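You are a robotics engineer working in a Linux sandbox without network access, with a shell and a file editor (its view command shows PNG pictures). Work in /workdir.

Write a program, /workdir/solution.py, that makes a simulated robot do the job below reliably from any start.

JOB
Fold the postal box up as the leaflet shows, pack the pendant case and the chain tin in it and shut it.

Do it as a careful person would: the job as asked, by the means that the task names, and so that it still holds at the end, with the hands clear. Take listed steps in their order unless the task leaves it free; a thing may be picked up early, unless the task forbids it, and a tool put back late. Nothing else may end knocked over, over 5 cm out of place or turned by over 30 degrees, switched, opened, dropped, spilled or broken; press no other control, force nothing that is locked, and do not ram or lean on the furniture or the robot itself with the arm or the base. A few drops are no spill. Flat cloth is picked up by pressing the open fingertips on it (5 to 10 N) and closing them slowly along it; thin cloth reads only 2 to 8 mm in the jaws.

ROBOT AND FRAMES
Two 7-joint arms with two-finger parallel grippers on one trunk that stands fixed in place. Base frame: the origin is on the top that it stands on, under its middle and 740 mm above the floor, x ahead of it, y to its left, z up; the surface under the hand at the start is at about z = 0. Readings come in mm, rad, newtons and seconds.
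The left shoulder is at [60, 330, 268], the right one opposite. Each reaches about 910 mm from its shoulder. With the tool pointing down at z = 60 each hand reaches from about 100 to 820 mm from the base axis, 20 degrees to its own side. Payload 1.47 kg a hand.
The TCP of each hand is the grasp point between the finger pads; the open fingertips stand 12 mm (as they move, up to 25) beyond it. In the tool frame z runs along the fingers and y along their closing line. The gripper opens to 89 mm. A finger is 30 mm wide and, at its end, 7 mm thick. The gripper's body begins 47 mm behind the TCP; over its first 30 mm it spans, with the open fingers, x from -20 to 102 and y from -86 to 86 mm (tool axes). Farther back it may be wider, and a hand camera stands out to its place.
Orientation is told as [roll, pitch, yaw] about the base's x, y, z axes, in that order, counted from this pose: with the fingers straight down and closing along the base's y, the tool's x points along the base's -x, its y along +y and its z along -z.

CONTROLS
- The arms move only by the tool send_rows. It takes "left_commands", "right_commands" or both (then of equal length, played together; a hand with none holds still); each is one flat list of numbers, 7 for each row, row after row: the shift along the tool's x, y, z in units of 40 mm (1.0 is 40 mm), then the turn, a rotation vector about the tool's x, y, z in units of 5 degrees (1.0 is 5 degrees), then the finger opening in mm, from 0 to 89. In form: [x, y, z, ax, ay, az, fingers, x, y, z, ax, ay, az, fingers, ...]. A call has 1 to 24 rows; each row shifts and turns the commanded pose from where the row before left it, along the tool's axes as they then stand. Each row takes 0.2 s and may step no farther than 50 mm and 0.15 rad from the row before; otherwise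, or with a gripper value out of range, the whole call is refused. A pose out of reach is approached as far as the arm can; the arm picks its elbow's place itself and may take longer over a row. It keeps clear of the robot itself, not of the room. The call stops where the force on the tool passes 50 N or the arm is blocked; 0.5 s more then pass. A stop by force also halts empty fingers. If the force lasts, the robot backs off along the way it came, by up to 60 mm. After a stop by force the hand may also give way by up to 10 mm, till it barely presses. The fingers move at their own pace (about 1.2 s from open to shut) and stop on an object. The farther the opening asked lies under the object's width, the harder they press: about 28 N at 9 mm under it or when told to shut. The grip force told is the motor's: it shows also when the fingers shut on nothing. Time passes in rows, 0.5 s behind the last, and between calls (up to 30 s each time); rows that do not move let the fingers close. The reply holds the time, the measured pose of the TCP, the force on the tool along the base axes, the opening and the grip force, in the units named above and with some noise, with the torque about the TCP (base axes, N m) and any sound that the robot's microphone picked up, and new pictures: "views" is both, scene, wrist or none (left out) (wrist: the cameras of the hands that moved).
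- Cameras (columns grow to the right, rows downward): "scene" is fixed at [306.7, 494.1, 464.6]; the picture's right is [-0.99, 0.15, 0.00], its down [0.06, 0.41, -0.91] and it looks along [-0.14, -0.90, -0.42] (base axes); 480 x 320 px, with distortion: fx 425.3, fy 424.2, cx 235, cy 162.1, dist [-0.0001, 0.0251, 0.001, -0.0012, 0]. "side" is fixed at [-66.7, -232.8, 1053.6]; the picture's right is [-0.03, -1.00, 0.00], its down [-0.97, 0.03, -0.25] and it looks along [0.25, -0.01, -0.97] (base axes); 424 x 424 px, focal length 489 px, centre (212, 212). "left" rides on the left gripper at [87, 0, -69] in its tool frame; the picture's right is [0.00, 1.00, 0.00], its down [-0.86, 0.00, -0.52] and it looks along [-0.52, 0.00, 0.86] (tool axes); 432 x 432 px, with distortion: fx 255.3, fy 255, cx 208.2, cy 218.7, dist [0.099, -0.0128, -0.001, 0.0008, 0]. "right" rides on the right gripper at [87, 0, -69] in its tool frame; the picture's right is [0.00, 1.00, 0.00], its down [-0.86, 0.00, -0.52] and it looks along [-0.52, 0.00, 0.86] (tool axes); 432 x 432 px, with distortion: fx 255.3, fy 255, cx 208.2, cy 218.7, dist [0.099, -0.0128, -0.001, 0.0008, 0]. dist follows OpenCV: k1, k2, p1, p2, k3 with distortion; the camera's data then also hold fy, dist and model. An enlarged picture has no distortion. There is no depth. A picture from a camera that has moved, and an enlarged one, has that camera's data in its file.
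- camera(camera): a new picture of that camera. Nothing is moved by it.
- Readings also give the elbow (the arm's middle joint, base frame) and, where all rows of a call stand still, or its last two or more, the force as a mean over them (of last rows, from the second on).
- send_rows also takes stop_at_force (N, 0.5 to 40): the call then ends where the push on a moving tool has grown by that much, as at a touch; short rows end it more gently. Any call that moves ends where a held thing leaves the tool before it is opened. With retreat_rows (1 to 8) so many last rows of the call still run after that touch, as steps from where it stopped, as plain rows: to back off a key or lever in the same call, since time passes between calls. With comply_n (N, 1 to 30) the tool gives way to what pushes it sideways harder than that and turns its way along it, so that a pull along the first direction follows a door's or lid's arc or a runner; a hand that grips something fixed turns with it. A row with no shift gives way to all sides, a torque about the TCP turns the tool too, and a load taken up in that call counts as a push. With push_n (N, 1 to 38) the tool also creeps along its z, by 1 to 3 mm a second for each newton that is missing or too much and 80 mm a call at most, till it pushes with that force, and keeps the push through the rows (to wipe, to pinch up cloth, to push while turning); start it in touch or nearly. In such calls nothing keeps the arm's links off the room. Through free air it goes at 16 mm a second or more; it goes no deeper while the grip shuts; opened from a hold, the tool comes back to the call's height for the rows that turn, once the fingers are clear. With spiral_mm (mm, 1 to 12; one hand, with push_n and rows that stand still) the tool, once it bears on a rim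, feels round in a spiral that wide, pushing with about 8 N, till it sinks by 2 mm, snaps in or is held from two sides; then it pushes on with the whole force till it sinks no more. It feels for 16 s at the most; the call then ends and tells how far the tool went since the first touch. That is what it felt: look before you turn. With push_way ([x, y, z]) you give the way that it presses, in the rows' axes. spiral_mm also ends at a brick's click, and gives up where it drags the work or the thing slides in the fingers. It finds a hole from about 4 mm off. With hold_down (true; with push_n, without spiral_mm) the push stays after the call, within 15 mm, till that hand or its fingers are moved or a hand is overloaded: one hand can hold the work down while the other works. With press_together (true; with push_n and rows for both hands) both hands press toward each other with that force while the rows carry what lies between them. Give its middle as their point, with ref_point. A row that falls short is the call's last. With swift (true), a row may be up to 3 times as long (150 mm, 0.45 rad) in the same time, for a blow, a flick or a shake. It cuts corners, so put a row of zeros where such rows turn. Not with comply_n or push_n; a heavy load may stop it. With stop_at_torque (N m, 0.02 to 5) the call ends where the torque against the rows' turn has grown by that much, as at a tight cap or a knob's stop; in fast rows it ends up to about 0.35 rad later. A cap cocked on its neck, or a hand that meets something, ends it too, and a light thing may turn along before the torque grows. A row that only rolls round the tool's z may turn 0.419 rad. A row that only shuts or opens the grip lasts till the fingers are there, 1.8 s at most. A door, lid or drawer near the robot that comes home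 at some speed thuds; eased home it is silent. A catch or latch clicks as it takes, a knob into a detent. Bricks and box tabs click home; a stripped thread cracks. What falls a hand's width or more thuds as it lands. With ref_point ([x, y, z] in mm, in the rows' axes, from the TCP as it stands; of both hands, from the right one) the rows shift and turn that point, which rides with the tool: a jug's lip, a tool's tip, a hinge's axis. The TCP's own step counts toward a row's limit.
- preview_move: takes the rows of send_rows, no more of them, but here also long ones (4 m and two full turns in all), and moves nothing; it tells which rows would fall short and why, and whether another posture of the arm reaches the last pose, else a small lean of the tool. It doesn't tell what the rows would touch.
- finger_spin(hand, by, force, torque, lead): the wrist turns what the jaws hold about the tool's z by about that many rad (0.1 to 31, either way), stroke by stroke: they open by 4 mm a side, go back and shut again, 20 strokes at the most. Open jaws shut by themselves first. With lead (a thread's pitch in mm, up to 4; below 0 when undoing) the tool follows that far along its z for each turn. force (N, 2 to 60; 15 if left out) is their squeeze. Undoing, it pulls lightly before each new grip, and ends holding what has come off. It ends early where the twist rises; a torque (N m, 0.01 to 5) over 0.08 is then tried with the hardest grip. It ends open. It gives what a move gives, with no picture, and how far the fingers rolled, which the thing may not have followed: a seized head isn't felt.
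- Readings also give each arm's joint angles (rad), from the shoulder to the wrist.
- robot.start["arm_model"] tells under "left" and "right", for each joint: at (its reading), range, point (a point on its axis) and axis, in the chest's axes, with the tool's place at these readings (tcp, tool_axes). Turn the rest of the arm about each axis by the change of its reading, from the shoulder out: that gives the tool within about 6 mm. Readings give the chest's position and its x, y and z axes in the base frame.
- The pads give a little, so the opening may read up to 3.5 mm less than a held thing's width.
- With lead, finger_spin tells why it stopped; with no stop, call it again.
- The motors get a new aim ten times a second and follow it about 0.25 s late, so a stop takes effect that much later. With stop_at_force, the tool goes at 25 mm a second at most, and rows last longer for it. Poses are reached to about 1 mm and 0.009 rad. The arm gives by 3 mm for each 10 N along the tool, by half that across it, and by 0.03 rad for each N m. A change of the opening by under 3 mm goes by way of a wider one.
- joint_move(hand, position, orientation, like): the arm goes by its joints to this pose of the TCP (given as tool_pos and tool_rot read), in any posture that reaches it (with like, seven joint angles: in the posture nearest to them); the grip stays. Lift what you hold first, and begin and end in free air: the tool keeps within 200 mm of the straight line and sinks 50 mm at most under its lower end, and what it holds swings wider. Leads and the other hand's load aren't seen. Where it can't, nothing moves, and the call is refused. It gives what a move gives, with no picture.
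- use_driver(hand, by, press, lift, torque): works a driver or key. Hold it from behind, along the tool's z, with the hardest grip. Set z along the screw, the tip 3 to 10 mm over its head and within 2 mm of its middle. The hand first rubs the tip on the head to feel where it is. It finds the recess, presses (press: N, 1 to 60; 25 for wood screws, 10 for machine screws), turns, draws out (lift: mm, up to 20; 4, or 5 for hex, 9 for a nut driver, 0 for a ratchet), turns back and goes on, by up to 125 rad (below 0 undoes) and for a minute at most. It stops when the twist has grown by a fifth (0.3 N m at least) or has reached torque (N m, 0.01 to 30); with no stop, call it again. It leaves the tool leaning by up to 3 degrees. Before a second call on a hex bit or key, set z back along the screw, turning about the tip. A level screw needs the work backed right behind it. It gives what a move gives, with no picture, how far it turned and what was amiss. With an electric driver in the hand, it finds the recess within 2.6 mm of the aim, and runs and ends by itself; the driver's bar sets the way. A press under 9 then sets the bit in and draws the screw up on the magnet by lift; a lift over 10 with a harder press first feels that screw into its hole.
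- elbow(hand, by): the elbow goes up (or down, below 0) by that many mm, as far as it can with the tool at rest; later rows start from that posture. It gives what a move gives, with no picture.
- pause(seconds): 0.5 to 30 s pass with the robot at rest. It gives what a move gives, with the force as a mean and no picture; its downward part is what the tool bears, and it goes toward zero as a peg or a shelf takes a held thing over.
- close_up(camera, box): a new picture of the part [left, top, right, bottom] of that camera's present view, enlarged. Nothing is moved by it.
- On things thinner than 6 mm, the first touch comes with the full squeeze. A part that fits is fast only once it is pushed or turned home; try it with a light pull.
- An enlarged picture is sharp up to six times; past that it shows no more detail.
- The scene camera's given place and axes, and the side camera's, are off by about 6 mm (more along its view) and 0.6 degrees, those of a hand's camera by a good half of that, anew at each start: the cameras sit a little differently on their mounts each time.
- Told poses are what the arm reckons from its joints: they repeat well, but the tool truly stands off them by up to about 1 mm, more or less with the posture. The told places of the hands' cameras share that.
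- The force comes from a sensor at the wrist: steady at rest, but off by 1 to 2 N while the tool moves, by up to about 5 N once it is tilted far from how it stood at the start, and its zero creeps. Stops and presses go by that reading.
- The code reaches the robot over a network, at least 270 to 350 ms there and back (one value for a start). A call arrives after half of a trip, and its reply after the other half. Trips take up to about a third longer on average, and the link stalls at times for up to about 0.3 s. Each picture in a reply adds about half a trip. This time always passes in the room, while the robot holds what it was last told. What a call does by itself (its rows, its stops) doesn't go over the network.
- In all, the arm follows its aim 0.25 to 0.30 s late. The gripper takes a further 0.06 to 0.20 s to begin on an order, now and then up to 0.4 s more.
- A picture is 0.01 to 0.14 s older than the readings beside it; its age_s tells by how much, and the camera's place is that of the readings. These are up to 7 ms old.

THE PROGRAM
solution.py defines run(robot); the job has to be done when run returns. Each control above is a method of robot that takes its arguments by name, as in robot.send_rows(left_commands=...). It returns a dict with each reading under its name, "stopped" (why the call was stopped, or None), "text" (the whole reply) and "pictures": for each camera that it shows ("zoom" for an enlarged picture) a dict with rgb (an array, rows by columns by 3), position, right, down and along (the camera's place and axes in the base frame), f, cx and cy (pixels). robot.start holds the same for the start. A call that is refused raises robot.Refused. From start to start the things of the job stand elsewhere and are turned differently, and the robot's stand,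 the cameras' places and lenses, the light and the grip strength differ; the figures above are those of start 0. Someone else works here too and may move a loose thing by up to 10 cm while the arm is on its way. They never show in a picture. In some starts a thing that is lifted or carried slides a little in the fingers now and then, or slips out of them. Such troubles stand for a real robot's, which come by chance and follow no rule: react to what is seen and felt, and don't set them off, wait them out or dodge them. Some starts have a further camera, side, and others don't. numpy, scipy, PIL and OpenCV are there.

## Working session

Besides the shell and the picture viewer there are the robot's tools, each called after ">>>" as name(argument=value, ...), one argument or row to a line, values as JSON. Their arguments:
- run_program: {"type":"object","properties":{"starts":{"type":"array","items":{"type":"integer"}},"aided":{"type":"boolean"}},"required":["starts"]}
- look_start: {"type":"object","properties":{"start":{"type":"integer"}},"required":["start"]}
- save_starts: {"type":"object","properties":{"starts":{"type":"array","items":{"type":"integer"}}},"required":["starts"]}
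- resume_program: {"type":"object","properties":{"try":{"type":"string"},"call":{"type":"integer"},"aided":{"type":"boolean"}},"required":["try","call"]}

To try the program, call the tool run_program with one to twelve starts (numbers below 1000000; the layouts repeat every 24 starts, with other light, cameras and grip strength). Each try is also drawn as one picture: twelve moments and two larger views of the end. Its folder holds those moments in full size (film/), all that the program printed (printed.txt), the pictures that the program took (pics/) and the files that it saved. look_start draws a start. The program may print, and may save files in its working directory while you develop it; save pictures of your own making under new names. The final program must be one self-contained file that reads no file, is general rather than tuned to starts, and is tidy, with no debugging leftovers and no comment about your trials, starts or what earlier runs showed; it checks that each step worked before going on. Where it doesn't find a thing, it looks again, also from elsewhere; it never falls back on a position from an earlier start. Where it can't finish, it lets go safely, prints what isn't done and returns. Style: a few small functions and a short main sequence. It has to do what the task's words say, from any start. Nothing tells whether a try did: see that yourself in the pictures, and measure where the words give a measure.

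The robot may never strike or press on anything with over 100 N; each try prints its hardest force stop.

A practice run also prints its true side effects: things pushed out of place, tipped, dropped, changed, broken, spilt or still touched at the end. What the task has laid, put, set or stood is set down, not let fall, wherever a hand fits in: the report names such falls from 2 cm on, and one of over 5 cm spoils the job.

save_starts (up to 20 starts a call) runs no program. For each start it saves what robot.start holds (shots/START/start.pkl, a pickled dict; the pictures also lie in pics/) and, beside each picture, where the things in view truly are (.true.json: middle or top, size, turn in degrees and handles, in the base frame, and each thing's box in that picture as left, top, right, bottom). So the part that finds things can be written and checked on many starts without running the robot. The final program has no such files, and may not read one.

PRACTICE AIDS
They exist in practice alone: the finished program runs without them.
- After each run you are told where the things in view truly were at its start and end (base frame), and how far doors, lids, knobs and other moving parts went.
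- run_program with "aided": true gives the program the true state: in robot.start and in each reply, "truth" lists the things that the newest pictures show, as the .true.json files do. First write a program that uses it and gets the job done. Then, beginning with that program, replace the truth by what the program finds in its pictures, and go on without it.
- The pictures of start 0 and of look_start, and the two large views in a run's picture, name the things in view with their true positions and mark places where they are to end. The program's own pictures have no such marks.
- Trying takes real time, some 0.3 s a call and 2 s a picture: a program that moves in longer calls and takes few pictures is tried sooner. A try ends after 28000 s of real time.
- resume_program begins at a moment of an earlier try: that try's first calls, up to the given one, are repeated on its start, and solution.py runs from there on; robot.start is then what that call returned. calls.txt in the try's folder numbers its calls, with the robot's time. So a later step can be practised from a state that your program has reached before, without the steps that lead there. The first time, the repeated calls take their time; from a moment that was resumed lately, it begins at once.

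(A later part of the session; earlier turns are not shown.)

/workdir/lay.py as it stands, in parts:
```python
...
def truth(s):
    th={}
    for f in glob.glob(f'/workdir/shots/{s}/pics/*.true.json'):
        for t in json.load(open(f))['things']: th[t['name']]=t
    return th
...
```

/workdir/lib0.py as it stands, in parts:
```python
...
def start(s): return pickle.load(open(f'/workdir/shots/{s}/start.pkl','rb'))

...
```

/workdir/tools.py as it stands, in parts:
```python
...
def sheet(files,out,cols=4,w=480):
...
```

```bash
cd /workdir; cat lib0.py; echo ------; cat pl.py; echo ------; cat proto19.py
```

```text
import numpy as np, pickle, os, cv2
from scipy.spatial.transform import Rotation as Rot
np.set_printoptions(precision=1,suppress=True,linewidth=160)
DOWN=np.diag([-1.,1,-1])
def rx(d): return Rot.from_euler('x',d,degrees=True).as_matrix()
def ry(d): return Rot.from_euler('y',d,degrees=True).as_matrix()
def rz(d): return Rot.from_euler('z',d,degrees=True).as_matrix()
def read_pose(r,h):
    return np.array(r[h+'_tool_pos'],float), Rot.from_euler('xyz',r[h+'_tool_rot']).as_matrix()@DOWN
class Arms:
    def __init__(s,robot):
        s.robot=robot; s.r=robot.start; s.cmd={}; s.grip={}
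        for h in ('left','right'):
            s.cmd[h]=read_pose(s.r,h); s.grip[h]=min(89,max(0,s.r[h+'_opening']))
    def sync(s,h): s.cmd[h]=read_pose(s.r,h)
    def rows(s,h,way,step=40,turn=0.13):
        p,R=s.cmd[h]; g=s.grip[h]; out=[]
        for w in way:
            p1=np.array(w[0],float) if w[0] is not None else p; R1=w[1] if len(w)>1 and w[1] is not None else R; g1=w[2] if len(w)>2 else g
            rv=Rot.from_matrix(R.T@R1).as_rotvec()
            n=max(1,int(np.ceil(max(np.linalg.norm(p1-p)/step,np.linalg.norm(rv)/turn))))
            for i in range(n):
                Ri=R@Rot.from_rotvec(rv*i/n).as_matrix()
                out.append(list(Ri.T@(p1-p)/n/40)+list(np.degrees(rv/n)/5)+[g1])
            p,R,g=p1,R1,g1
        return out,(p,R),g
    def go(s,step=40,turn=0.13,views='none',left=None,right=None,log=True,**kw):
        ways={h:w for h,w in (('left',left),('right',right)) if w}
        rows={}
        for h,w in ways.items():
            rows[h],s.cmd[h],s.grip[h]=s.rows(h,w,step,turn)
        n=max(map(len,rows.values()))
        for h in rows: rows[h]+= [[0]*6+[s.grip[h]]]*(n-len(rows[h]))
        for i in range(0,n,24):
            a={h+'_commands':[float(x) for r in rows[h][i:i+24] for x in r] for h in rows}
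            s.r=s.robot.send_rows(views=views if i+24>=n else 'none',**a,**kw)
            if s.r['stopped']: break
        for h in ways:
            p,R=read_pose(s.r,h)
            if log: print(f"#{s.robot._n} t{s.r['t']:.0f} {h[0]} p{p} e{p-s.cmd[h][0]} a{np.degrees(Rot.from_matrix(R@s.cmd[h][1].T).as_rotvec())} F{np.array(s.r[h+'_force'])} g{s.r[h+'_opening']}",s.r['stopped'] or '', s.r.get('heard') or '')
            if s.r['stopped']: s.sync(h)
        return s.r
    def jm(s,h,p,R,like=None):
        kw={} if like is None else {'like':[float(x) for x in like]}
        s.r=s.robot.joint_move(hand=h,position=[float(x) for x in p],orientation=[float(x) for x in Rot.from_matrix(R@DOWN.T).as_euler('xyz')],**kw)
        s.cmd[h]=(np.array(p,float),R)
        print('jm',h,np.array(s.r[h+'_tool_pos']),np.degrees(s.r[h+'_joint angles']),s.r['stopped'] or '')
def things(r): return {t['name'].replace('postal box ','') :t for t in r.get('truth',[])}
def angles(r): return {n:t['now'] for n,t in things(r).items() if 'now' in t}
def project(pic,P):
    P=np.atleast_2d(P)-pic['position']
    c=np.stack([P@pic['right'],P@pic['down'],P@pic['along']],-1)
    x,y=c[...,0]/c[...,2],c[...,1]/c[...,2]
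    if 'dist' in pic:
        k1,k2,p1,p2,k3=pic['dist']; r2=x*x+y*y; k=1+k1*r2+k2*r2**2+k3*r2**3
        x,y=x*k+2*p1*x*y+p2*(r2+2*x*x), y*k+p1*(r2+2*y*y)+2*p2*x*y
    return np.stack([pic['f']*x+pic['cx'],pic.get('fy',pic['f'])*y+pic['cy']],-1)
def zoom(robot,cam,pic,P,rad):
    c=project(pic,P)[0]; d=np.linalg.norm(np.array(P)-pic['position']); w=pic['f']*rad/d
    H,W=pic['rgb'].shape[:2]; h=w*H/W
    w=min(w,W/2);h=min(h,H/2)
    c=np.clip(c,[w,h],[W-w,H-h])
    return robot.close_up(camera=cam,box=[int(c[0]-w),int(c[1]-h),int(c[0]+w),int(c[1]+h)])
def ray(pic,uv):
    uv=np.atleast_2d(np.array(uv,float))
    K=np.array([[pic['f'],0,pic['cx']],[0,pic.get('fy',pic['f']),pic['cy']],[0,0,1]])
    n=cv2.undistortPoints(uv[:,None],K,np.array(pic.get('dist',np.zeros(5)),float))[:,0]
    return n[:,:1]*pic['right']+n[:,1:]*pic['down']+pic['along']
def onplane(pic,uv,val=0,ax=2):
    d=ray(pic,uv); return pic['position']+d*((val-pic['position'][ax])/d[:,ax])[:,None]
def start(s): return pickle.load(open(f'/workdir/shots/{s}/start.pkl','rb'))

PTS=np.array([[0,0,0],[0,0,0],[0,0,293],[52.5,0,293],[-25,0,635.5],[-25,0,635.5],[-101,0,732.5],[-101,0,882.5]])
SH={'left':np.array([60,330,268.]),'right':np.array([60,-330,268.])}
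SG={'left':np.array([-1,1,-1,1,-1,1,-1]),'right':np.ones(7)}
LO=np.array([-3.054,-2.024,-3.054,-.052,-3.054,-1.658,-3.054]); HI=np.array([3.054,2.059,3.054,3.159,3.054,3.106,3.054])
def fk(h,q):
    R=np.eye(3); p=SH[h].copy(); fr=[]
    for i in range(7):
        a=q[i]*SG[h][i]; c,s=np.cos(a),np.sin(a)
        R=R@(np.array([[c,-s,0],[s,c,0],[0,0,1]]) if i%2==0 else np.array([[c,0,s],[0,1,0],[-s,0,c]]))
        fr.append((p,R)); p=p+R@(PTS[i+1]-PTS[i])
    return p,R@np.diag([-1.,-1,1]),fr
def jac(h,p,fr):
    J=np.zeros((6,7))
    for i,(o,R) in enumerate(fr):
        a=R[:,2 if i%2==0 else 1]*SG[h][i]; J[:3,i]=np.cross(a,p-o)/300; J[3:,i]=a
    return J
def ik(h,p,R,q,pref=True,n=80):
    q=np.array(q,float)
    for k in range(n):
        p1,R1,fr=fk(h,q); e=np.r_[(p-p1)/300,Rot.from_matrix(R@R1.T).as_rotvec()]
        J=jac(h,p1,fr); Ji=J.T@np.linalg.inv(J@J.T+1e-4*np.eye(6)); dq=Ji@e
        if pref and k<n-10: dq+=(np.eye(7)-Ji@J)@(-.3*q*[0,0,1,0,.3,0,0])
        q=np.clip(q+dq/max(1,np.abs(dq).max()/.3),LO+.05,HI-.05)
    return q,np.linalg.norm(e)
def best_ik(h,p,R):
    out=[]
    az=np.arctan2(*(p-SH[h])[1::-1])*SG[h][0]
    for j5 in (0,2,-2):
      for j7 in (-2,0,2):
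        q,e=ik(h,np.array(p,float),R,[az,0,0,2,j5,1.2,j7])
        if e<2e-3: out.append((abs(q[2])+.3*abs(q[4])+3*max(0,abs(q[6])-2.6),q))
    return min(out,key=lambda t:t[0])[1] if out else None
def jgo(A,h,p,R):
    A.jm(h,p,R,best_ik(h,np.array(p,float),R))
def tool(xdir,zdir=(0,0,-1)):
    z=np.array(zdir,float); z/=np.linalg.norm(z); x=np.array(xdir,float); x-=z*(x@z); x/=np.linalg.norm(x)
    return np.stack([x,np.cross(z,x),z],1)
def peek(robot,cam='scene',names=None,box=None):
    r=robot.camera(camera=cam) if box is None else robot.close_up(camera=cam,box=box)
    b=things(r).get('postal box',{})
    print('   ',b.get('centre'),b.get('yaw'),b.get('tilt'),{k:v for k,v in angles(r).items() if abs(v)>.4})
    return r
def TL(g): return float(np.interp(g,[0,10,20,30,45,60,70,80,89],[24.6,25,25.4,25,23.8,21,18.8,15.8,12.4]))
def best_ik(h,p,R):
    out=[]
    az=np.arctan2(*(p-SH[h])[1::-1])*SG[h][0]
    for j3 in (0,.8,-.8):
      for j7 in (-2.8,-1,1,2.8):
        q,e=ik(h,np.array(p,float),R,[az,0,j3,2,0,1.2,j7])
        if e<2e-3: out.append((abs(q[2])+.3*abs(q[4])+3*max(0,abs(q[6])-2.6)+3*(q[5]<0),q))
    return min(out,key=lambda t:t[0])[1] if out else None
------
"""prototype helpers (aided)"""
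from lib0 import *
from rec import Rec
def hbox(g):
    t=TL(g); h=g/2
    B=[(-15.5,15.5,h,h+6,t-10,t),(-15.5,15.5,h,h+13,t-40,t-10),(-15.5,15.5,h,h+27,t-55,t-40),(-20,20,0,max(53,h+42),-50,t-55)]
    B+=[(a,b,-d,-c,e,f) for a,b,c,d,e,f in B]
    B+=[(-38,38,-53,53,-150,-47),(-58,-38,-25,25,-120,-80),(38,112,-25,25,-100,-62)]
    return np.array(B,float).reshape(-1,3,2)
def hpts(g):
    out=[]
    for b in hbox(g):
        ax=[np.linspace(l,h,int((h-l)/14)+2) for l,h in b]; out.append(np.stack(np.meshgrid(*ax),-1).reshape(-1,3))
    return np.vstack(out)
def dist(pose,P):
    p,R,g=pose; L=(P-p)@R; B=hbox(g)
    return np.linalg.norm(np.maximum(0,np.maximum(B[None,:,:,0]-L[:,None],L[:,None]-B[None,:,:,1])),axis=-1).min()
def gap(a,b): return dist(a,hpts(b[2])@b[1].T+b[0])
def dirv(a): return np.array([np.cos(np.radians(a)),np.sin(np.radians(a)),0])
def ori(x,lean=0,to=0): return Rot.from_rotvec(np.radians(lean)*dirv(to+90)).as_matrix()@tool(dirv(x))
class Abort(Exception): pass
class Job:
    def __init__(s,robot,cam='side'):
        s.robot=Rec(robot); s.A=Arms(s.robot); s.cam=cam; s.loud=True
    def look(s,cam=None,box=None,tag=''):
        r=s.robot.camera(camera=cam or s.cam) if box is None else s.robot.close_up(camera=cam or s.cam,box=box)
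        t=things(r); s.t=t
        if 'postal box' in t:
            b=t['postal box']; s.c=np.array([*b['centre'][:2],0]); s.yaw=b['yaw']
            K={'postal box':(0,0),'left side':(-86.5,0),'right side':(86.5,0),'back wall':(0,71.6),'front wall':(0,-71.6)}
            if abs(t.get('back wall',{}).get('now',9))<3:
                K['lid']=(0,122.6)
                if abs(t.get('lid',{}).get('now',9))<3: K['lid flap']=(0,255.7)
            a=np.array([K[n] for n in K if n in t]); w=np.array([t[n].get('pivot',t[n].get('centre'))[:2] for n in K if n in t])
            if len(a)>2:
                a0,w0=a-a.mean(0),w-w.mean(0); y=np.arctan2((a0[:,0]*w0[:,1]-a0[:,1]*w0[:,0]).sum(),(a0*w0).sum())
                s.yaw=np.degrees(y); s.c=np.r_[w.mean(0)-rz(s.yaw)[:2,:2]@a.mean(0),0]
            sh=lambda k:''.join(w[0] for w in k.split()) if k not in('lid','lid flap') else k[-4:]
            print(f'  [{s.robot._n}]',tag,s.c[:2],round(s.yaw,1),'tilt',b['tilt'],' '.join(f'{sh(k)}={v:.0f}' for k,v in sorted(angles(r).items()) if abs(v)>.6 and not(getattr(s,'abort',0) and k in('left side','right side','inner wall','wall top','front wall','left front ear','right front ear'))))
        return r
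    def P(s,tip,R,g=0,F=None):
        B=rz(s.yaw); R=B@R; p=s.c+B@np.array(tip,float)-R[:,2]*TL(g)
        if F is not None: p=p+R@((R.T@(B@np.array(F,float)))/[1.5,1.5,3.4])
        return (p,R,g)
    def go(s,h,way,log=False,**kw):
        r=s.A.go(**{h:way},log=False,**kw)
        if (log and s.loud) or r['stopped'] or r.get('heard'):
            B=rz(s.yaw); o=[]
            for k in ('left','right'):
                p,R=read_pose(r,k); g=r[k+'_opening']
                if k==h or np.linalg.norm(r[k+'_force'])>4: o.append(f"{k[0]} tip{B.T@(p+R[:,2]*TL(g)-s.c)} F{B.T@r[k+'_force']} g{g}")
            print(f"#{s.robot._n} t{r['t']:.0f}",*o,(r['stopped'] or '')[:90],r.get('heard') or '')
        if r['stopped'] and getattr(s,'abort',0):
            if 'held thing' in r['stopped']: return s.go(h,way[-1:],log,**kw)
            s.look(); raise Abort()
        return r
    def go2(s,left,right,**kw):
        r=s.A.go(left=left,right=right,log=False,**kw); print('#%d'%s.robot._n,*s.tip('left'),*s.tip('right'),r['stopped'] or '',r.get('heard') or '')
        if r['stopped'] and 'held thing' in r['stopped']: return s.go2(left[-1:],right[-1:],**kw)
        if r['stopped']: s.look(); raise Abort()
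    def over(s,h,pose,z=110):
        """by joints to above a pose"""
        p,R,g=pose; q=best_ik(h,np.r_[p[:2],z+25],R)
        p0,R0=s.A.cmd[h]
        if abs(q[6])>2.6 or abs(q[2])>.5: print('!! posture',s.robot._n,h,q.round(2).tolist(),file=__import__('sys').stderr)
        if p0[2]<z+20 or s.A.grip[h]!=g:
            s.go(h,[(np.r_[p0[:2],max(p0[2],z+25)],R0)]+([(None,None,g)] if s.A.grip[h]!=g else []))
        s.A.r=s.robot.joint_move(hand=h,position=[float(x) for x in np.r_[p[:2],z+25]],orientation=[float(x) for x in Rot.from_matrix(R@DOWN.T).as_euler('xyz')],like=[float(x) for x in q])
        s.A.cmd[h]=(np.r_[p[:2],z+25],R)
        if s.A.r['stopped']: print('jm',s.A.r['stopped']); s.A.sync(h)
    def park(s,h):
        y=1 if h=='left' else -1
        s.over(h,(np.array([300,400*y,0]),tool([1,0,0]),s.A.grip[h]),z=200)
    def hold0(s,h,uv,R,N=25,fix=True):
        low=max(abs(R[2,0])*15,abs(R[2,1])*3.5)
        s.over(h,s.P([*uv,0],R)); s.go(h,[s.P([*uv,3+low+6],R)])
        s.go(h,[s.P([*uv,3+low],R),s.P([*uv,3+low],R,F=[0,0,-N])],step=4,log=True)
    def C(s,h):
        p,R,fr=fk(h,s.A.r[h+'_joint angles']); Jv=jac(h,p+25*R[:,2],fr)[:3]*300
        return .12*np.eye(3)+.16*np.outer(R[:,2],R[:,2])+Jv*np.array([.5,.9,1.5,1.1,.8,1.6,0])*1e-6@Jv.T
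    def L(s,h,pose,F):
        """pose commanded so that the tool bears F (box axes) there"""
        return (pose[0]-s.C(h)@rz(s.yaw)@np.array(F,float),*pose[1:])
    def press(s,h,F,tol=2.5,n=3):
        for k in range(n):
            e=np.array(F)-s.tip(h)[1]
            if np.linalg.norm(e)<tol: break
            s.go(h,[s.L(h,(*s.A.cmd[h],s.A.grip[h]),e)],step=4,log=True)
    def hold(s,h,uv,R,F):
        low=max(abs(R[2,0])*15,abs(R[2,1])*3.5); at=s.P([*uv,3+low],R)
        s.over(h,at); s.go(h,[s.P([*uv,3+low+6],R)])
        s.go(h,[at,s.L(h,at,F)],step=4,log=True); s.press(h,F,4)
        s.held=(h,uv,R,low)
    def unhold(s,up=100):
        h,uv,R,low=s.held
        s.go(h,[s.P([*uv,3+low+1],R),s.P([*uv,3+low+12],R),s.P(np.r_[uv,15+low]-R[:,2]*(up-15),R)])
    def tip(s,h):
        p,R=read_pose(s.A.r,h); B=rz(s.yaw); return B.T@(p+R[:,2]*TL(s.A.r[h+'_opening'])-s.c),B.T@s.A.r[h+'_force']
    def lift(s,h,hinge,out,w,x,N=11,to=38,second=True):
        o=dirv(out); R=ori(out+x); H=np.r_[hinge,0.]; up=np.array([0,0,1.])
        at=lambda r,z:s.P(H+o*(r+15.5)+[0,0,z],R)
        s.over(h,at(w+8,12)); s.go(h,[at(w+8,10)]); s.go(h,[s.L(h,at(w+8,0),5*up)],step=4,log=True)
        t,F=s.tip(h); z0=t[2] if F[2]>1.5 else t[2]-1
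        s.go(h,[s.L(h,at(w+4,z0),2.5*up),s.L(h,at(w,z0),2.5*up+1.5*o),s.L(h,at(w,z0),2.5*up+N*o)],step=4,log=True)
        s.press(h,2.5*up+N*o)
        t,F=s.tip(h); d=(t-H)@o-15.5-w
        s.c=s.c+rz(s.yaw)@o*d
        e=s.A.cmd[h][0]-s.L(h,at(w,z0),F)[0]; T=210/w; way=[]
        for t in np.radians(np.linspace(0,to,9)[1:]):
            rad=o*np.cos(t)+up*np.sin(t); tan=up*np.cos(t)-o*np.sin(t)
            p,Rr,g=s.L(h,at(w*np.cos(t)+1.5*np.sin(t),z0+w*np.sin(t)),N*rad-T*tan); way.append((p+e,Rr,g))
        s.go(h,way,log=True)
        z=w*np.sin(np.radians(to))
        if not second:
            s.go(h,[at(w*np.cos(np.radians(to))+4,z-4),at(w+6,z-15)],step=8); return at
        s.go(h,[at(w*.85+4,z-4),at(w+6,z-12),at(w+6,3),s.L(h,at(w-1,3),7*o)],step=6,log=True)
        s.go(h,[s.L(h,at(w*.92,12),7*o),s.L(h,at(w*.75,21),5*o),at(w*.4,25),at(0,26)],step=6,log=True)
        return at
    def overfold(s,at,top,rr=34):
        return [at(rr*np.cos(t)-1.5*np.sin(t),1.5+rr*np.sin(t)-1.5*np.cos(t)) for t in np.radians(np.r_[125:top:15,top])]
    def pinch(s,h,uv,R,z=24,g=50):
        s.over(h,s.P([*uv,z],R,g)); s.go(h,[s.P([*uv,65],R,g)]); s.go(h,[s.P([*uv,z],R,g)],step=10)
        s.go(h,[s.P([*uv,z],R,0)],log=True); s.pin=(h,uv,R,z,g)
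    def unpinch(s):
        h,uv,R,z,g=s.pin
        s.go(h,[(None,None,g)]); s.go(h,[s.P([*uv,100],R,g)])
    def ear(s,h,su,sv,top=150,probe=False,z=16,x=None):
        R=ori(90*sv if x is None else x,8,90*sv); H=np.array([86.5*su,68.3*sv,z]); way=[]
        for a in np.radians(np.r_[0:top:15,top]):
            e=np.array([-su*np.sin(a),sv*np.cos(a),0]); n=np.array([-su*np.cos(a),-sv*np.sin(a),0])
            way.append(s.P(H+38*e-(1.5+13*abs(n@R[:,1])+15.5*abs(n@R[:,0]))*n,R))
        st=H+[su*32,sv*38,0]
        s.over(h,s.P(st,R)); s.go(h,[s.P(st+[0,0,45],R)]); s.go(h,[s.P(st,R)],step=10)
        if probe:
            for i in (0,4,8): s.go(h,way[i:i+4],step=6,log=True); s.look()
        else: s.go(h,way,step=6,log=True)
        s.go(h,way[-2:3:-1],step=12); p,R,g=way[4]; s.go(h,[(p+[0,0,80],R,g)])
    def push(s,h,N,n=4):
        R=s.A.cmd[h][1]
        s.A.r=s.robot.send_rows(**{h+'_commands':[0.,0,0,0,0,0,s.A.grip[h]]*n},push_n=N,hold_down=True,push_way=[float(x) for x in R.T@[0,0,-1]],views='none')
        print('push',s.A.r['t'],*s.tip(h),s.A.r['stopped']); s.A.sync(h)
    def roll1(s,h,x=0,probe=True):
        prof=np.array([(0,0),(3,0),(6,3),(13,10),(13,40)])
        def at(v,z,lean,g):      # inner tip edge of the leading finger
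            l=np.radians(lean); return s.P([0,-71.6+v-g/2*np.cos(l),z-g/2*np.sin(l)],ori(x,lean,-90),g)
        d=lambda a:np.array([-np.cos(np.radians(a)),np.sin(np.radians(a))])
        def touch(psi,gam,lean=25,g=50,r=41):
            n=d(psi+gam+90); l=np.radians(lean); pr=prof@np.array([[np.cos(l),np.sin(l)],[-np.sin(l),np.cos(l)]])
            c=np.array([0,1.5])+51.6*d(psi)+6.8*d(psi+.7*gam)+r*d(psi+gam)-1.5*n-pr[np.argmax(pr@n)]
            return at(*c,lean,g)
        s.over(h,at(-112,60,25,50)); s.go(h,[at(-112,60,25,50)])
        way=[touch(*a) for a in ((45,15),(58,18),(70,22),(80,28),(84,42),(82,58),(81,74),(80,90))]
        way+=[at(37,52,20,48),at(35,40,14,44),at(31,31,9,37),at(25,25,5,29),at(18,22,2,22),at(12,22,0,15)]
        for i in (0,4,6,8):
            s.go(h,way[i:i+(4 if i==0 else 2)],step=5,turn=.04,log=True); s.look()
        return at
    def shift(s,h,uv,x,c,yaw,z=22):
        R=ori(x); s.over(h,s.P([*uv,0],R,45)); s.go(h,[s.P([*uv,z],R,45)])
        s.go(h,[s.P([*uv,z],R,0)],log=True)
        c0,y0=s.c,s.yaw; way=[]
        for k in np.linspace(0,1,9)[1:]:
            s.c,s.yaw=c0+k*(np.r_[c,0]-c0),y0+k*(yaw-y0); way.append(s.P([*uv,z+.5],R,0))
        s.go(h,way,step=12,turn=.06,log=True); s.go(h,[(None,None,45)]); s.go(h,[s.P([*uv,100],R,45)])
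    def pick(s,h,name,uv,w):
        t=s.t0[name]; c=np.array([*(t.get('centre') or t.get('top'))[:2],0.]); 
        y=s.t0['order board']['yaw']; best=None
        for k in range(4):
            R=tool(dirv(y+90*k)); q=best_ik(h,c+[0,0,40],R)
            if q is not None and abs(R[:,1]@dirv(y))>.9 and (best is None or abs(q[6])<best[0]): best=(abs(q[6]),R)
        R=best[1]; at=lambda z,g:(c+[0,0,z+TL(w)],R,g)
        s.over(h,at(0,w+22),z=90); s.go(h,[at(13,w+22)],step=20); s.go(h,[at(13,0)],log=True); s.go(h,[at(90,0)],step=20,log=True)
        R2=ori(0); pl=lambda z,g:(s.P([*uv,z],R2,w)[0],s.P([*uv,z],R2,w)[1],g)
        s.over(h,pl(0,0),z=90); s.go(h,[pl(20,0)],step=20); s.go(h,[pl(7,0)],step=5,log=True); s.go(h,[pl(7,w+10)],log=True); s.go(h,[pl(90,w+10)],step=20)
------
import sys
sys.path.insert(0,'/workdir')
from pl import *
import lay
def run(robot):
    try: run1(robot)
    except Abort: print('aborted')
def run1(robot):
    def over(at,su,top,T):
        J.loud=True
        way=J.overfold(at,top,38)
        J.go('right',[J.L('right',w,[2*su,0,2]) for w in way[:-1]]+[J.L('right',way[-1],[4*su,0,12])],step=6,log=True); J.look(tag='held'); J.robot.pause(seconds=T)
        J.loud=False
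    J=Job(robot,'scene'); A=J.A
    print(list(J.robot.start['pictures']))
    J.park('left'); J.park('right'); J.look()
    # drag
    R=ori(0); J.hold0('left',(0,30),R,8,False)
    p,R,g=J.P([0,30,3],R,F=[0,0,-8]); J.go('left',[(p+[60,230,0],R,g)],step=10,log=True)
    J.go('left',[(p+[60,230,100],R,g)]); J.look()
    J.loud=False
    J.hold('left',(-22,0),ori(180,15,180),[-4,0,32])
    at=J.lift('right',(86.5,0),0,51.5,0)
    over(at,1,151,8)
    J.go('right',[at(30,26),at(30,110)],step=15)
    J.unhold(); J.park('left'); J.look()
    J.shift('right',(89,0),-90,(310,-40),8); J.park('right'); J.look()
    J.hold('left',(22,0),ori(0,15,0),[4,0,32])
    at=J.lift('right',(-86.5,0),180,51.5,0)
    over(at,-1,151,14)
    J.go('right',[at(30,26),at(30,110)],step=15); J.park('right')
    J.unhold(); J.look()
    for su in (1,-1):
        J.pinch('left',(86.5*su,50),ori(90,15,90))
        J.ear('right',su,-1,top=170); J.look(); J.unpinch()
        J.pinch('right',(86.5*su,-45),ori(-90,15,-90))
        J.ear('left',su,1,x=60,top=170); J.unpinch(); J.look(); J.park('right')
    J.hold('left',(0,36),ori(90,27,90),[0,4,32])
    at=J.lift('right',(0,-71.6),-90,107.4,0,N=8,to=42,second=False)
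    o=np.array([0,-1,0])
    J.go('right',[at(115,4),J.L('right',at(105,4),5*o)],step=6,log=True)
    J.go('right',[J.L('right',at(107*np.cos(t),min(45,107*np.sin(t)-14)),4*o) for t in np.radians([18,26,34,45,60,75])]+[at(8,45)],step=6,log=True); J.look()
    J.go('right',[at(50,45),at(100,45),at(100,110)],step=15); J.look()
    J.loud=True; at=J.roll1('right')
    # --- new
    h,uv,R,low=J.held
    J.go('left',[J.P([0,36,low+8],R),J.P([0,7,low+8],R),J.P([0,7,low+3],R)],step=10)
    J.go('left',[J.L('left',J.P([0,7,low+3],R),[0,0,28])],step=4); J.press('left',[0,0,28],4); J.held=(h,(0,7),R,low)
    def snd(): pass
    def go(way,**k):
        for i in range(3):
            r=J.go('right',way,log=True,**k)
            snd()
            if not r['stopped']: break
            J.press('left',[0,0,28],4)
            way=way[-1:]
        J.look()
    go([at(31,30,9,37),at(28,20,4,33)],step=5,turn=.04)
    go([at(27,10,0,29)],step=5,turn=.04)
    go([at(21,12,0,23),at(15,14,0,17)],step=5)
    go([J.P([0,-68.2,15],ori(0),0)]*2)
    J.unhold(); J.park('left'); J.look()
    J.go('right',[J.L('right',J.P([0,-68.2,13],ori(0),0),[0,0,8])],step=4,log=True); J.look(); snd()
    J.go('right',[J.L('right',J.P([0,-68.2,13],ori(0),0),[0,0,20])],step=4,log=True); J.look(); snd()
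    J.go('right',[(None,None,30)],log=True); J.go('right',[J.P([0,-68.2,75],ori(0),30)]); J.look()
    J.go('right',[J.P([0,-66,62],ori(0),0)]); 
    for N in (0,8,16,28):
        J.go('right',[J.L('right',J.P([0,-66,55],ori(0),0),[0,0,N])],step=4,log=True); J.look(); snd()
    J.go('right',[J.P([0,-66,56],ori(0),0),J.P([0,-66,110],ori(0),0)]); J.look()
    J.park('right'); J.look()
    J.loud=True; J.t0=lay.truth(19)
    J.shift('right',(0,-68.2),0,(320,-135),0,z=20); J.look()
    for su,top in ((1,168),(-1,160)):
        o=0 if su>0 else 180
        J.park('left'); J.hold('right',(-29*su,202),ori(o+180,15,o+180),[-4*su,0,32])
        at=J.lift('left',(82*su,202),o,43,0); J.look()
        way=J.overfold(at,top,33)
        J.go('left',[J.L('left',w,[2*su,0,2]) for w in way[:-1]]+[J.L('left',way[-1],[1*su,0,4])],step=6,log=True); J.look(tag='held')
        J.go('left',[at(-10,35),at(25,35),at(25,110)],step=15); J.unhold(); J.look()
    J.park('left'); J.hold('right',(0,175),ori(-90,15,-90),[0,-4,32])
    at=J.lift('left',(0,255.7),90,42.8,0); J.look()
    J.go('left',[at(35,26),at(35,110)],step=15); J.unhold(); J.park('left'); J.look()
    J.pick('right','pendant case',(38,2),54); J.look(); J.pick('right','chain tin',(-38,2),49); J.park('right'); J.look()
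    # ---- close
    A_,B_='left','right'
    J.look('left')
    def Bat(v,z,lean):
        R=ori(-90,lean,-90); return J.P(np.array([0,v,z])+15.5*R[:,0],R)
    def Aat(v,z,lean,g):
        l=np.radians(lean); return J.P([0,v+g/2*np.cos(l),z-g/2*np.sin(l)],ori(0,lean,90),g)
    prof=np.array([(0,0),(3,0),(6,3),(13,10)])
    def on(H,r,ang,lean,g,dirn=None):
        a=np.radians(ang); d=np.array([np.cos(a),np.sin(a)]); n=np.array([np.sin(a),-np.cos(a)]); l=np.radians(lean)
        pr=prof@np.array([[-np.cos(l),np.sin(l)],[np.sin(l),np.cos(l)]])
        k=3 if ang<60 else np.argmin(pr@n)
        return Aat(*(np.array(H)+r*d+1.5*n-pr[k]),lean,g)
    J.abort=True
    K=Bat(-68.2+31*np.cos(np.radians(35)),54.6+31*np.sin(np.radians(35)),35); F=[0,-1,22]
    J.over(B_,K); J.go(B_,[(K[0]+[0,0,8],*K[1:])]); J.go(B_,[K,J.L(B_,K,F)],step=4,log=True); J.press(B_,F,3)
    H0,H1=(71.6,1.5),(71.6,52.6)
    def wing(b,g,back=0):
        a=np.radians(b); R=ori(90,30-b*.8,90)
        return J.P(np.array([82,71.6+131*np.cos(a)-15.5*np.sin(a),1.5+131*np.sin(a)+15.5*np.cos(a)])-back*R[:,2],R,g)
    J.over(A_,wing(0,36,60),z=100); J.go(A_,[wing(0,36,55)]); J.go(A_,[wing(0,36)],step=10,log=True); J.go(A_,[wing(0,0)],log=True)
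    J.go(A_,[wing(b,0) for b in range(5,31,5)],step=8,log=True); J.look()
    J.go(A_,[wing(b,0) for b in range(35,76,5)],step=12,log=True); J.look()
    J.go(A_,[wing(b,0) for b in (65,55,42)],step=15,log=True); J.go(A_,[wing(42,36)]); J.go(A_,[wing(42,36,70)],step=20); J.look('left')
    S=on(H0,250,30,38,80)
    J.go(A_,[(J.A.cmd[A_][0]+[0,60,60],None,80)]); J.over(A_,S,z=170); J.go(A_,[S,on(H0,195,27,38,80),on(H0,171,30,38,80)],step=15,log=True); J.look()
    J.go(A_,[on(H0,r,a,38,80) for r,a in ((171,42),(170,55),(168,68))],step=10,log=True); J.look()
    J.go(A_,[on(H0,167,82,38,80),on(H1,113,97,38,80),on(H1,106,112,38,80)],step=10,log=True); J.look()
    J.go(A_,[on(H1,97,127,38,80),on(H1,88,137,38,80)],step=6,log=True); J.look()
    J.go(B_,[K,(K[0]+[0,0,4],*K[1:]),Bat(-115,80,35),Bat(-120,125,35)],step=10,log=True); J.look()
    def lid(e):
        lean=min(38,e+15); l=np.radians(lean); v=73.6-80*np.cos(l); a=np.radians(e)
        return Aat(v,52.6+(1.5+(71.6-v)*np.sin(a))/np.cos(a),lean,80)
    J.go(A_,[J.L(A_,lid(32),[0,1,2])],step=6,log=True); J.look()
    J.go(A_,[J.L(A_,lid(25),[0,1,2])],step=6,log=True); J.look()
    def fl(e,f,d,lean):
        a=np.radians(180-e); b=a+np.radians(f)
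        return Bat(*(np.array(H1)+133.1*np.array([np.cos(a),np.sin(a)])+d*np.array([np.cos(b),np.sin(b)])+1.5*np.array([np.sin(b),-np.cos(b)])),lean)
    J.go(B_,[fl(25,25,36,35)],step=10)
    J.go(B_,[fl(25,45,34,35),J.L(B_,fl(25,62,33,33),[0,-1,1]),J.L(B_,fl(25,80,33,28),[0,-3,1])],step=5,log=True); J.look()
    J.go2(left=[J.L(A_,lid(24),[0,2,1])],right=[J.L(B_,fl(24,95,33,22),[0,-3,0]),J.L(B_,fl(24,108,33,15),[0,-3,0])],step=4); J.look()
    J.go2(left=[J.L(A_,lid(19),[0,2.5,2])],right=[J.L(B_,fl(19,108,29,15),[0,-3,0])],step=3); J.look()
    J.go2(left=[J.L(A_,lid(14),[0,2.5,4])],right=[J.L(B_,fl(14,104,17,15),[0,-3,0])],step=3); J.look()
    J.go2(left=[J.L(A_,lid(12),[0,0,3])],right=[Bat(-80,70,15)],step=4); J.look()
    J.go(B_,[Bat(-110,110,15)])
    J.go(A_,[J.L(A_,lid(e),[0,1,5]) for e in (8,4,0)]+[J.L(A_,lid(0),[0,1,10])],step=3,log=True); J.look()
    J.go(A_,[lid(0),Aat(2,62,15,80),Aat(20,130,15,80)],step=8,log=True); J.look()
    J.park('left'); J.park('right'); J.look(); J.robot.pause(seconds=20); J.look(); J.look(box=[100,140,340,300])
```

```bash
cd /workdir; cat lay.py; echo -----; cat rec.py; echo -----; cat dry.py; echo -----; cat tools.py; echo ----; cat sph.py; echo; ls shots/0 shots/0/pics; ls runs | tail -5
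```

```text
import json,numpy as np,cv2,glob
def truth(s):
    th={}
    for f in glob.glob(f'/workdir/shots/{s}/pics/*.true.json'):
        for t in json.load(open(f))['things']: th[t['name']]=t
    return th
HALF=[(0,-179),(81.5,-179),(84,-130),(88,-123),(88,-71.6),(89.8,-71.6),(89.8,-127),(126,-127),(136,-107),(138,-68),(138,68),(136,107),(126,127),(89.8,127),(89.8,71.6),(86.5,71.6),(86.5,122.6),(82,128),(98,135),(112,152),(125,174),(125,231),(82,247.5),(77.5,255.7),(65.5,298.5)]
OUT=np.array(HALF+[(-u,v) for u,v in HALF[::-1]])
def R2(d): a=np.radians(d); return np.array([[np.cos(a),-np.sin(a)],[np.sin(a),np.cos(a)]])
def rect(c,yaw,a,b): return np.array([[-a,-b],[a,-b],[a,b],[-a,b]])/2@R2(yaw).T+c[:2]
def draw(s,extra=(),k=.2):
    im=np.full((int(950*k),int(1500*k),3),255,np.uint8)
    px=lambda P:np.round(np.stack([(750-np.array(P)[...,1])*k,(750-np.array(P)[...,0])*k],-1)).astype(np.int32)
    th=truth(s); b=th['postal box']
    cv2.fillPoly(im,[px(OUT@R2(b['yaw']).T+b['centre'][:2])],(150,200,230))
    for n,col in (('postal box leaflet',(200,120,60)),('order board',(40,80,140))):
        if n in th: t=th[n]; cv2.fillPoly(im,[px(rect(np.array(t['centre']),t['yaw'],*t['size'][:2]))],col)
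    for c,r in (((0,0),52),((60,330),63),((60,-330),63)):
        cv2.circle(im,tuple(px(c)),int(r*k),(90,90,90),-1)
    for c in ((60,330),(60,-330)): cv2.circle(im,tuple(px(c)),int(215*k),(190,190,190),1)
    for (x,y,yaw),col in extra: cv2.polylines(im,[px(OUT@R2(yaw).T+[x,y])],True,col,1)
    cv2.putText(im,str(s),(3,14),0,.5,(0,0,0)); cv2.rectangle(im,(0,0),im.shape[1::-1],(0,0,0))
    return im
if __name__=='__main__':
    ims=[draw(s) for s in range(24)]
    cv2.imwrite('v/s.png',np.vstack([np.hstack(ims[i:i+4]) for i in range(0,24,4)]))
-----
"""dev only: records a try's replies, and replays them so a resumed try rebuilds the program's state.
   /workdir/resume.txt holds '<run number> <call>' for the next resumed try."""
import pickle,glob,os,sys,io,numpy as np
def _read(f):
    out=[]
    with open(f,'rb') as fh:
        while True:
            try: out.append(pickle.load(fh))
            except EOFError: return out
class Rec:
    def __init__(s,robot):
        s._r=robot; s.Refused=robot.Refused; s.start=robot.start; s._old=[]; s._n=0
        s._f=open('rec.pkl','wb'); s._out=sys.stdout
        if robot.start.get('t',1)!=0:
            run,call=map(int,open('/workdir/resume.txt').read().split())
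            old=_read(glob.glob(f'/workdir/runs/{run:03d}_*/rec.pkl')[0])[:call+1]; s.start=old[0][2]; s._old=old[1:]
            a,b=robot.start,old[-1][2]
            print('resume check',a.get('t'),b.get('t'),[np.round(np.subtract(a[k],b[k]),1).tolist() for k in ('left_tool_pos','right_tool_pos') if k in a and k in b])
            sys.stdout=io.StringIO()
        s._save('start',{},s.start)
    def _save(s,name,kw,r):
        pickle.dump((name,kw,r),s._f); s._f.flush()
    def __getattr__(s,name):
        def call(**kw):
            s._n+=1
            if s._old:
                n,k,r=s._old.pop(0)
                if n!=name: sys.stdout=s._out; raise RuntimeError(f'replay differs at {s._n}: {n} vs {name}')
                if not s._old: sys.stdout=s._out
            else:
                try: r=getattr(s._r,name)(**kw)
                except s._r.Refused as e: r=str(e)
            s._save(name,kw,r)
            if isinstance(r,str): raise s.Refused(r)
            return r
        return call
-----
"""dev: runs solution.py on a kinematic stand-in (no physics). usage: dry.py START [resume]"""
import sys,os,copy,runpy,glob
sys.path.insert(0,'/workdir')
from pl import *
from rec import _read
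import lay
class Fake:
    class Refused(Exception): pass
    def __init__(s,st,res):
        s.start=start(st); s.truth=list(lay.truth(st).values())
        if res:
            run,call=map(int,open('/workdir/resume.txt').read().split())
            old=_read(glob.glob(f'/workdir/runs/{run:03d}_*/rec.pkl')[0])[:call+1]
            s.start=dict(s.start)
            for n,k,r in old:
                if isinstance(r,dict):
                    s.start.update(r)
                    if r.get('truth'): s.truth=r['truth']
        s.r=dict(s.start); s.p={h:(*read_pose(s.r,h),s.r[h+'_opening']) for h in('left','right')}; s.n=0
    def out(s):
        r=dict(s.r); r['stopped']=None; r['truth']=s.truth if s.n<3 and r['t']<10 else []; r['t']=r['t']+1; s.n+=1
        for h,(p,R,g) in s.p.items():
            r[h+'_tool_pos']=p; r[h+'_tool_rot']=Rot.from_matrix(R@DOWN.T).as_euler('xyz'); r[h+'_opening']=g; r[h+'_force']=np.array([0,0,0.])
        s.r=r; return r
    def chk(s):
        if np.linalg.norm(s.p['left'][0]-s.p['right'][0])<300:
            d=gap(s.p['left'],s.p['right'])
            if d<8 and getattr(s,'w',-1)!=s.n: print('!! hands',round(d,1),'call',s.n+1,file=sys.stderr); s.w=s.n
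    def send_rows(s,left_commands=None,right_commands=None,**kw):
        rows={h:np.reshape(c,(-1,7)) for h,c in(('left',left_commands),('right',right_commands)) if c}
        for i in range(len(list(rows.values())[0])):
            for h,c in rows.items():
                w=c[i]; p,R,g=s.p[h]; assert len(c)<=24 and np.linalg.norm(w[:3])*40<=50 and np.radians(np.linalg.norm(w[3:6])*5)<=.15 and 0<=w[6]<=89
                s.p[h]=(p+R@w[:3]*40,R@Rot.from_rotvec(np.radians(w[3:6]*5)).as_matrix(),w[6])
            s.chk()
        return s.out()
    def joint_move(s,hand,position,orientation,like=None):
        s.p[hand]=(np.array(position),Rot.from_euler('xyz',orientation).as_matrix()@DOWN,s.p[hand][2]); s.chk()
        if like: s.r[hand+'_joint angles']=np.array(like)
        return s.out()
    def __getattr__(s,n): return lambda **kw:s.out()
os.makedirs('/tmp/dry',exist_ok=True); os.chdir('/tmp/dry')
_p,_C=Job.press,Job.C
Job.press=lambda s,*a,**k:_p(s,*a,**k) if s.robot._old else 0
Job.C=lambda s,h:_C(s,h) if s.robot._old else np.eye(3)*.05
f=Fake(int(sys.argv[1]),len(sys.argv)>2)
runpy.run_path('/workdir/solution.py')['run'](f); print('dry ok',f.n,file=sys.stderr)
-----
import json,glob,numpy as np,cv2,sys,os
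from PIL import Image, ImageDraw
def load(f):
    d=json.load(open(f[:-4]+'.json'))
    d={k:(np.array(v) if isinstance(v,list) else v) for k,v in d.items()}
    d['rgb']=np.array(Image.open(f).convert('RGB')); return d
def last(k=0): return sorted(glob.glob('/workdir/runs/*'),key=lambda s:int(os.path.basename(s).split('_')[0]))[-1-k]
def sheet(files,out,cols=4,w=480):
    ims=[]
    for f in files:
        im=Image.open(f).convert('RGB'); im=im.resize((w,int(im.height*w/im.width)),Image.LANCZOS)
        ImageDraw.Draw(im).text((3,3),os.path.basename(f),fill=(255,255,0)); ims.append(im)
    rows=[ims[i:i+cols] for i in range(0,len(ims),cols)]
    H=[max(i.height for i in r) for r in rows]
    S=Image.new('RGB',(w*min(cols,len(ims)),sum(H))); y=0
    for r,h in zip(rows,H):
        for j,im in enumerate(r): S.paste(im,(j*w,y))
        y+=h
    S.save(out)
if __name__=='__main__':
    pat=sys.argv[1] if len(sys.argv)>1 else '*'
    fs=[f for f in sorted(glob.glob(last()+'/pics/'+pat+'.png')) if not os.path.basename(f).startswith('000')]
    sheet(fs,'/workdir/v/s.png',int(sys.argv[2]) if len(sys.argv)>2 else 4,int(sys.argv[3]) if len(sys.argv)>3 else 400)
----
import numpy as np
# link, x,y,z, r  (right-arm zero posture, relative to the link's joint point)
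BALLS=np.array([
 (0,0,0,-230,52),(0,0,0,-160,52),(0,0,0,-90,54),(0,0,25,-25,58),(0,0,65,0,52),
 (1,0,-40,0,52),(1,0,-70,30,48),(1,0,-45,90,48),(1,0,0,140,50),
 (2,0,0,-90,50),(2,30,-25,-35,50),(2,52,-50,0,48),(2,52,0,0,46),
 (3,0,45,0,46),(3,-40,55,50,44),(3,-72,25,105,44),(3,-77,0,160,42),
 (4,0,0,-130,42),(4,0,25,-70,38),(4,0,50,-10,42),
 (5,0,0,0,44),(5,-40,-10,0,46),(5,-76,0,0,42),(5,-76,0,50,42)],float)

shots/0:
pics
start.pkl

shots/0/pics:
000_left.json
000_left.png
000_left.true.json
000_right.json
000_right.png
000_right.true.json
000_scene.json
000_scene.png
000_scene.true.json
000_side.json
000_side.png
000_side.true.json
031_start19
032_start1
032_start3
032_start4
032_start5
```

```bash
cd /workdir; python3 -c "
import lay, numpy as np
from lib0 import *
for s in range(24):
    t=lay.truth(s); st=start(s)
    def f(n):
        x=t.get(n)
        if not x: return '-'
        return str([round(v) for v in (x.get('centre') or x.get('top'))[:2]])+str(round(x.get('yaw',0)))
    print(s,list(st['pictures']),'box',f('postal box'),'board',f('order board'),'leaf',[ (k,f(k)) for k in t if 'leaf' in k and 'wall' not in k][:1], 'L',np.round(st['left_tool_pos']),'R',np.round(st['right_tool_pos']))
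print(lay.truth(0).keys())
"
```

```text
0 ['scene', 'right', 'left', 'side'] box [124, -169]-100 board [223, -469]-18 leaf [('postal box leaflet', '[576, -161]-87')] L [388. -48. 339.] R [  69. -730.  236.]
1 ['scene', 'right', 'left', 'side'] box [145, 158]-79 board [199, -64]-101 leaf [('postal box leaflet', '[581, 172]-93')] L [377. 448. 343.] R [554.   9. 246.]
2 ['scene', 'right', 'left', 'side'] box [138, 157]114 board [151, 512]99 leaf [] L [ 69. 730. 342.] R [463.  15. 338.]
3 ['scene', 'right', 'left', 'side'] box [176, 117]-77 board [215, -154]121 leaf [('postal box leaflet', '[573, 54]-94')] L [457. 194. 297.] R [ 369. -130.  334.]
4 ['scene', 'right', 'left', 'side'] box [172, 146]-87 board [258, -97]68 leaf [('postal box leaflet', '[595, 167]-90')] L [384. 259. 316.] R [490. -56. 266.]
5 ['scene', 'right', 'left', 'side'] box [176, 151]-62 board [245, -208]158 leaf [('postal box leaflet', '[570, 59]-89')] L [356. 164. 331.] R [ 433. -163.  234.]
6 ['scene', 'right', 'left', 'side'] box [125, 140]-89 board [172, -135]-78 leaf [('postal box leaflet', '[550, 91]-87')] L [361. 289. 343.] R [ 377. -103.  293.]
7 ['scene', 'right', 'left', 'side'] box [186, 140]-54 board [173, -149]-168 leaf [('postal box leaflet', '[601, 235]-94')] L [542. 310. 243.] R [ 451. -104.  269.]
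8 ['scene', 'right', 'left', 'side'] box [193, 130]-55 board [242, -124]-64 leaf [('postal box leaflet', '[580, 154]-85')] L [449. 249. 325.] R [ 365. -142.  323.]
9 ['scene', 'right', 'left', 'side'] box [160, 141]-114 board [213, -222]-76 leaf [('postal box leaflet', '[588, -12]-88')] L [436. 153. 267.] R [ 422. -190.  286.]
10 ['scene', 'right', 'left', 'side'] box [207, 289]-1 board [180, -49]-92 leaf [('postal box leaflet', '[573, 122]-86')] L [428. 476. 250.] R [462.  13. 292.]
11 ['scene', 'right', 'left', 'side'] box [231, 139]-20 board [173, -181]-89 leaf [('postal box leaflet', '[571, 47]-95')] L [394. 243. 270.] R [ 444. -129.  259.]
12 ['scene', 'right', 'left', 'side'] box [132, 172]-98 board [195, -161]-75 leaf [('postal box leaflet', '[587, 235]-84')] L [360. 291. 335.] R [381. -90. 334.]
13 ['scene', 'right', 'left', 'side'] box [145, 136]75 board [179, 490]-36 leaf [] L [ 68. 731. 343.] R [385.  72. 310.]
14 ['scene', 'right', 'left', 'side'] box [248, 96]56 board [227, -233]-110 leaf [('postal box leaflet', '[570, 175]-91')] L [463.  12. 308.] R [ 454. -381.  250.]
15 ['scene', 'right', 'left', 'side'] box [150, 135]-94 board [185, -159]-123 leaf [('postal box leaflet', '[603, 85]-89')] L [448. 115. 246.] R [ 396. -239.  297.]
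16 ['scene', 'right', 'left', 'side'] box [139, 140]-78 board [259, -166]150 leaf [('postal box leaflet', '[603, 127]-93')] L [354. 166. 324.] R [ 436. -156.  261.]
17 ['scene', 'right', 'left', 'side'] box [178, 119]-61 board [262, -242]-21 leaf [('postal box leaflet', '[617, 131]-90')] L [382.  85. 330.] R [ 422. -191.  310.]
18 ['scene', 'right', 'left', 'side'] box [146, 158]-64 board [219, -174]-169 leaf [('postal box leaflet', '[600, 138]-93')] L [382. 262. 314.] R [ 447. -117.  284.]
19 ['scene', 'right', 'left', 'side'] box [247, -236]24 board [40, -654]-161 leaf [('postal box leaflet', '[561, -379]-98')] L [460. -43. 243.] R [ 186. -710.  303.]
20 ['scene', 'right', 'left', 'side'] box [94, -184]89 board [126, 151]9 leaf [] L [441. 141. 251.] R [ 451. -338.  253.]
21 ['scene', 'right', 'left', 'side'] box [69, 164]-71 board [203, -122]-15 leaf [('postal box leaflet', '[534, 173]-87')] L [467. 299. 267.] R [ 441. -142.  245.]
22 ['scene', 'right', 'left', 'side'] box [168, 151]-90 board [131, -167]75 leaf [('postal box leaflet', '[574, 122]-100')] L [377. 267. 298.] R [381. -91. 329.]
23 ['scene', 'right', 'left', 'side'] box [166, 152]-56 board [231, -240]28 leaf [('postal box leaflet', '[595, 187]-95')] L [415. 206. 288.] R [ 364. -146.  325.]
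dict_keys(['postal box', 'pendant case', 'postal box inside', 'chain tin', 'postal box leaflet', 'postal box left lid wing', 'postal box left back ear', 'postal box lid flap', 'postal box lid', 'order board', 'postal box back wall', 'postal box left side', 'postal box right lid wing'])
```

```bash
cd /workdir; python3 lay.py; python3 -c "
from tools import *
fs=[]
for s in (0,2,10,19):
    for c in ('scene','side','left','right'): fs.append(f'/workdir/shots/{s}/pics/000_{c}.png')
sheet(fs,'v/t.png',4,330)"
```

```text
(no output)
```

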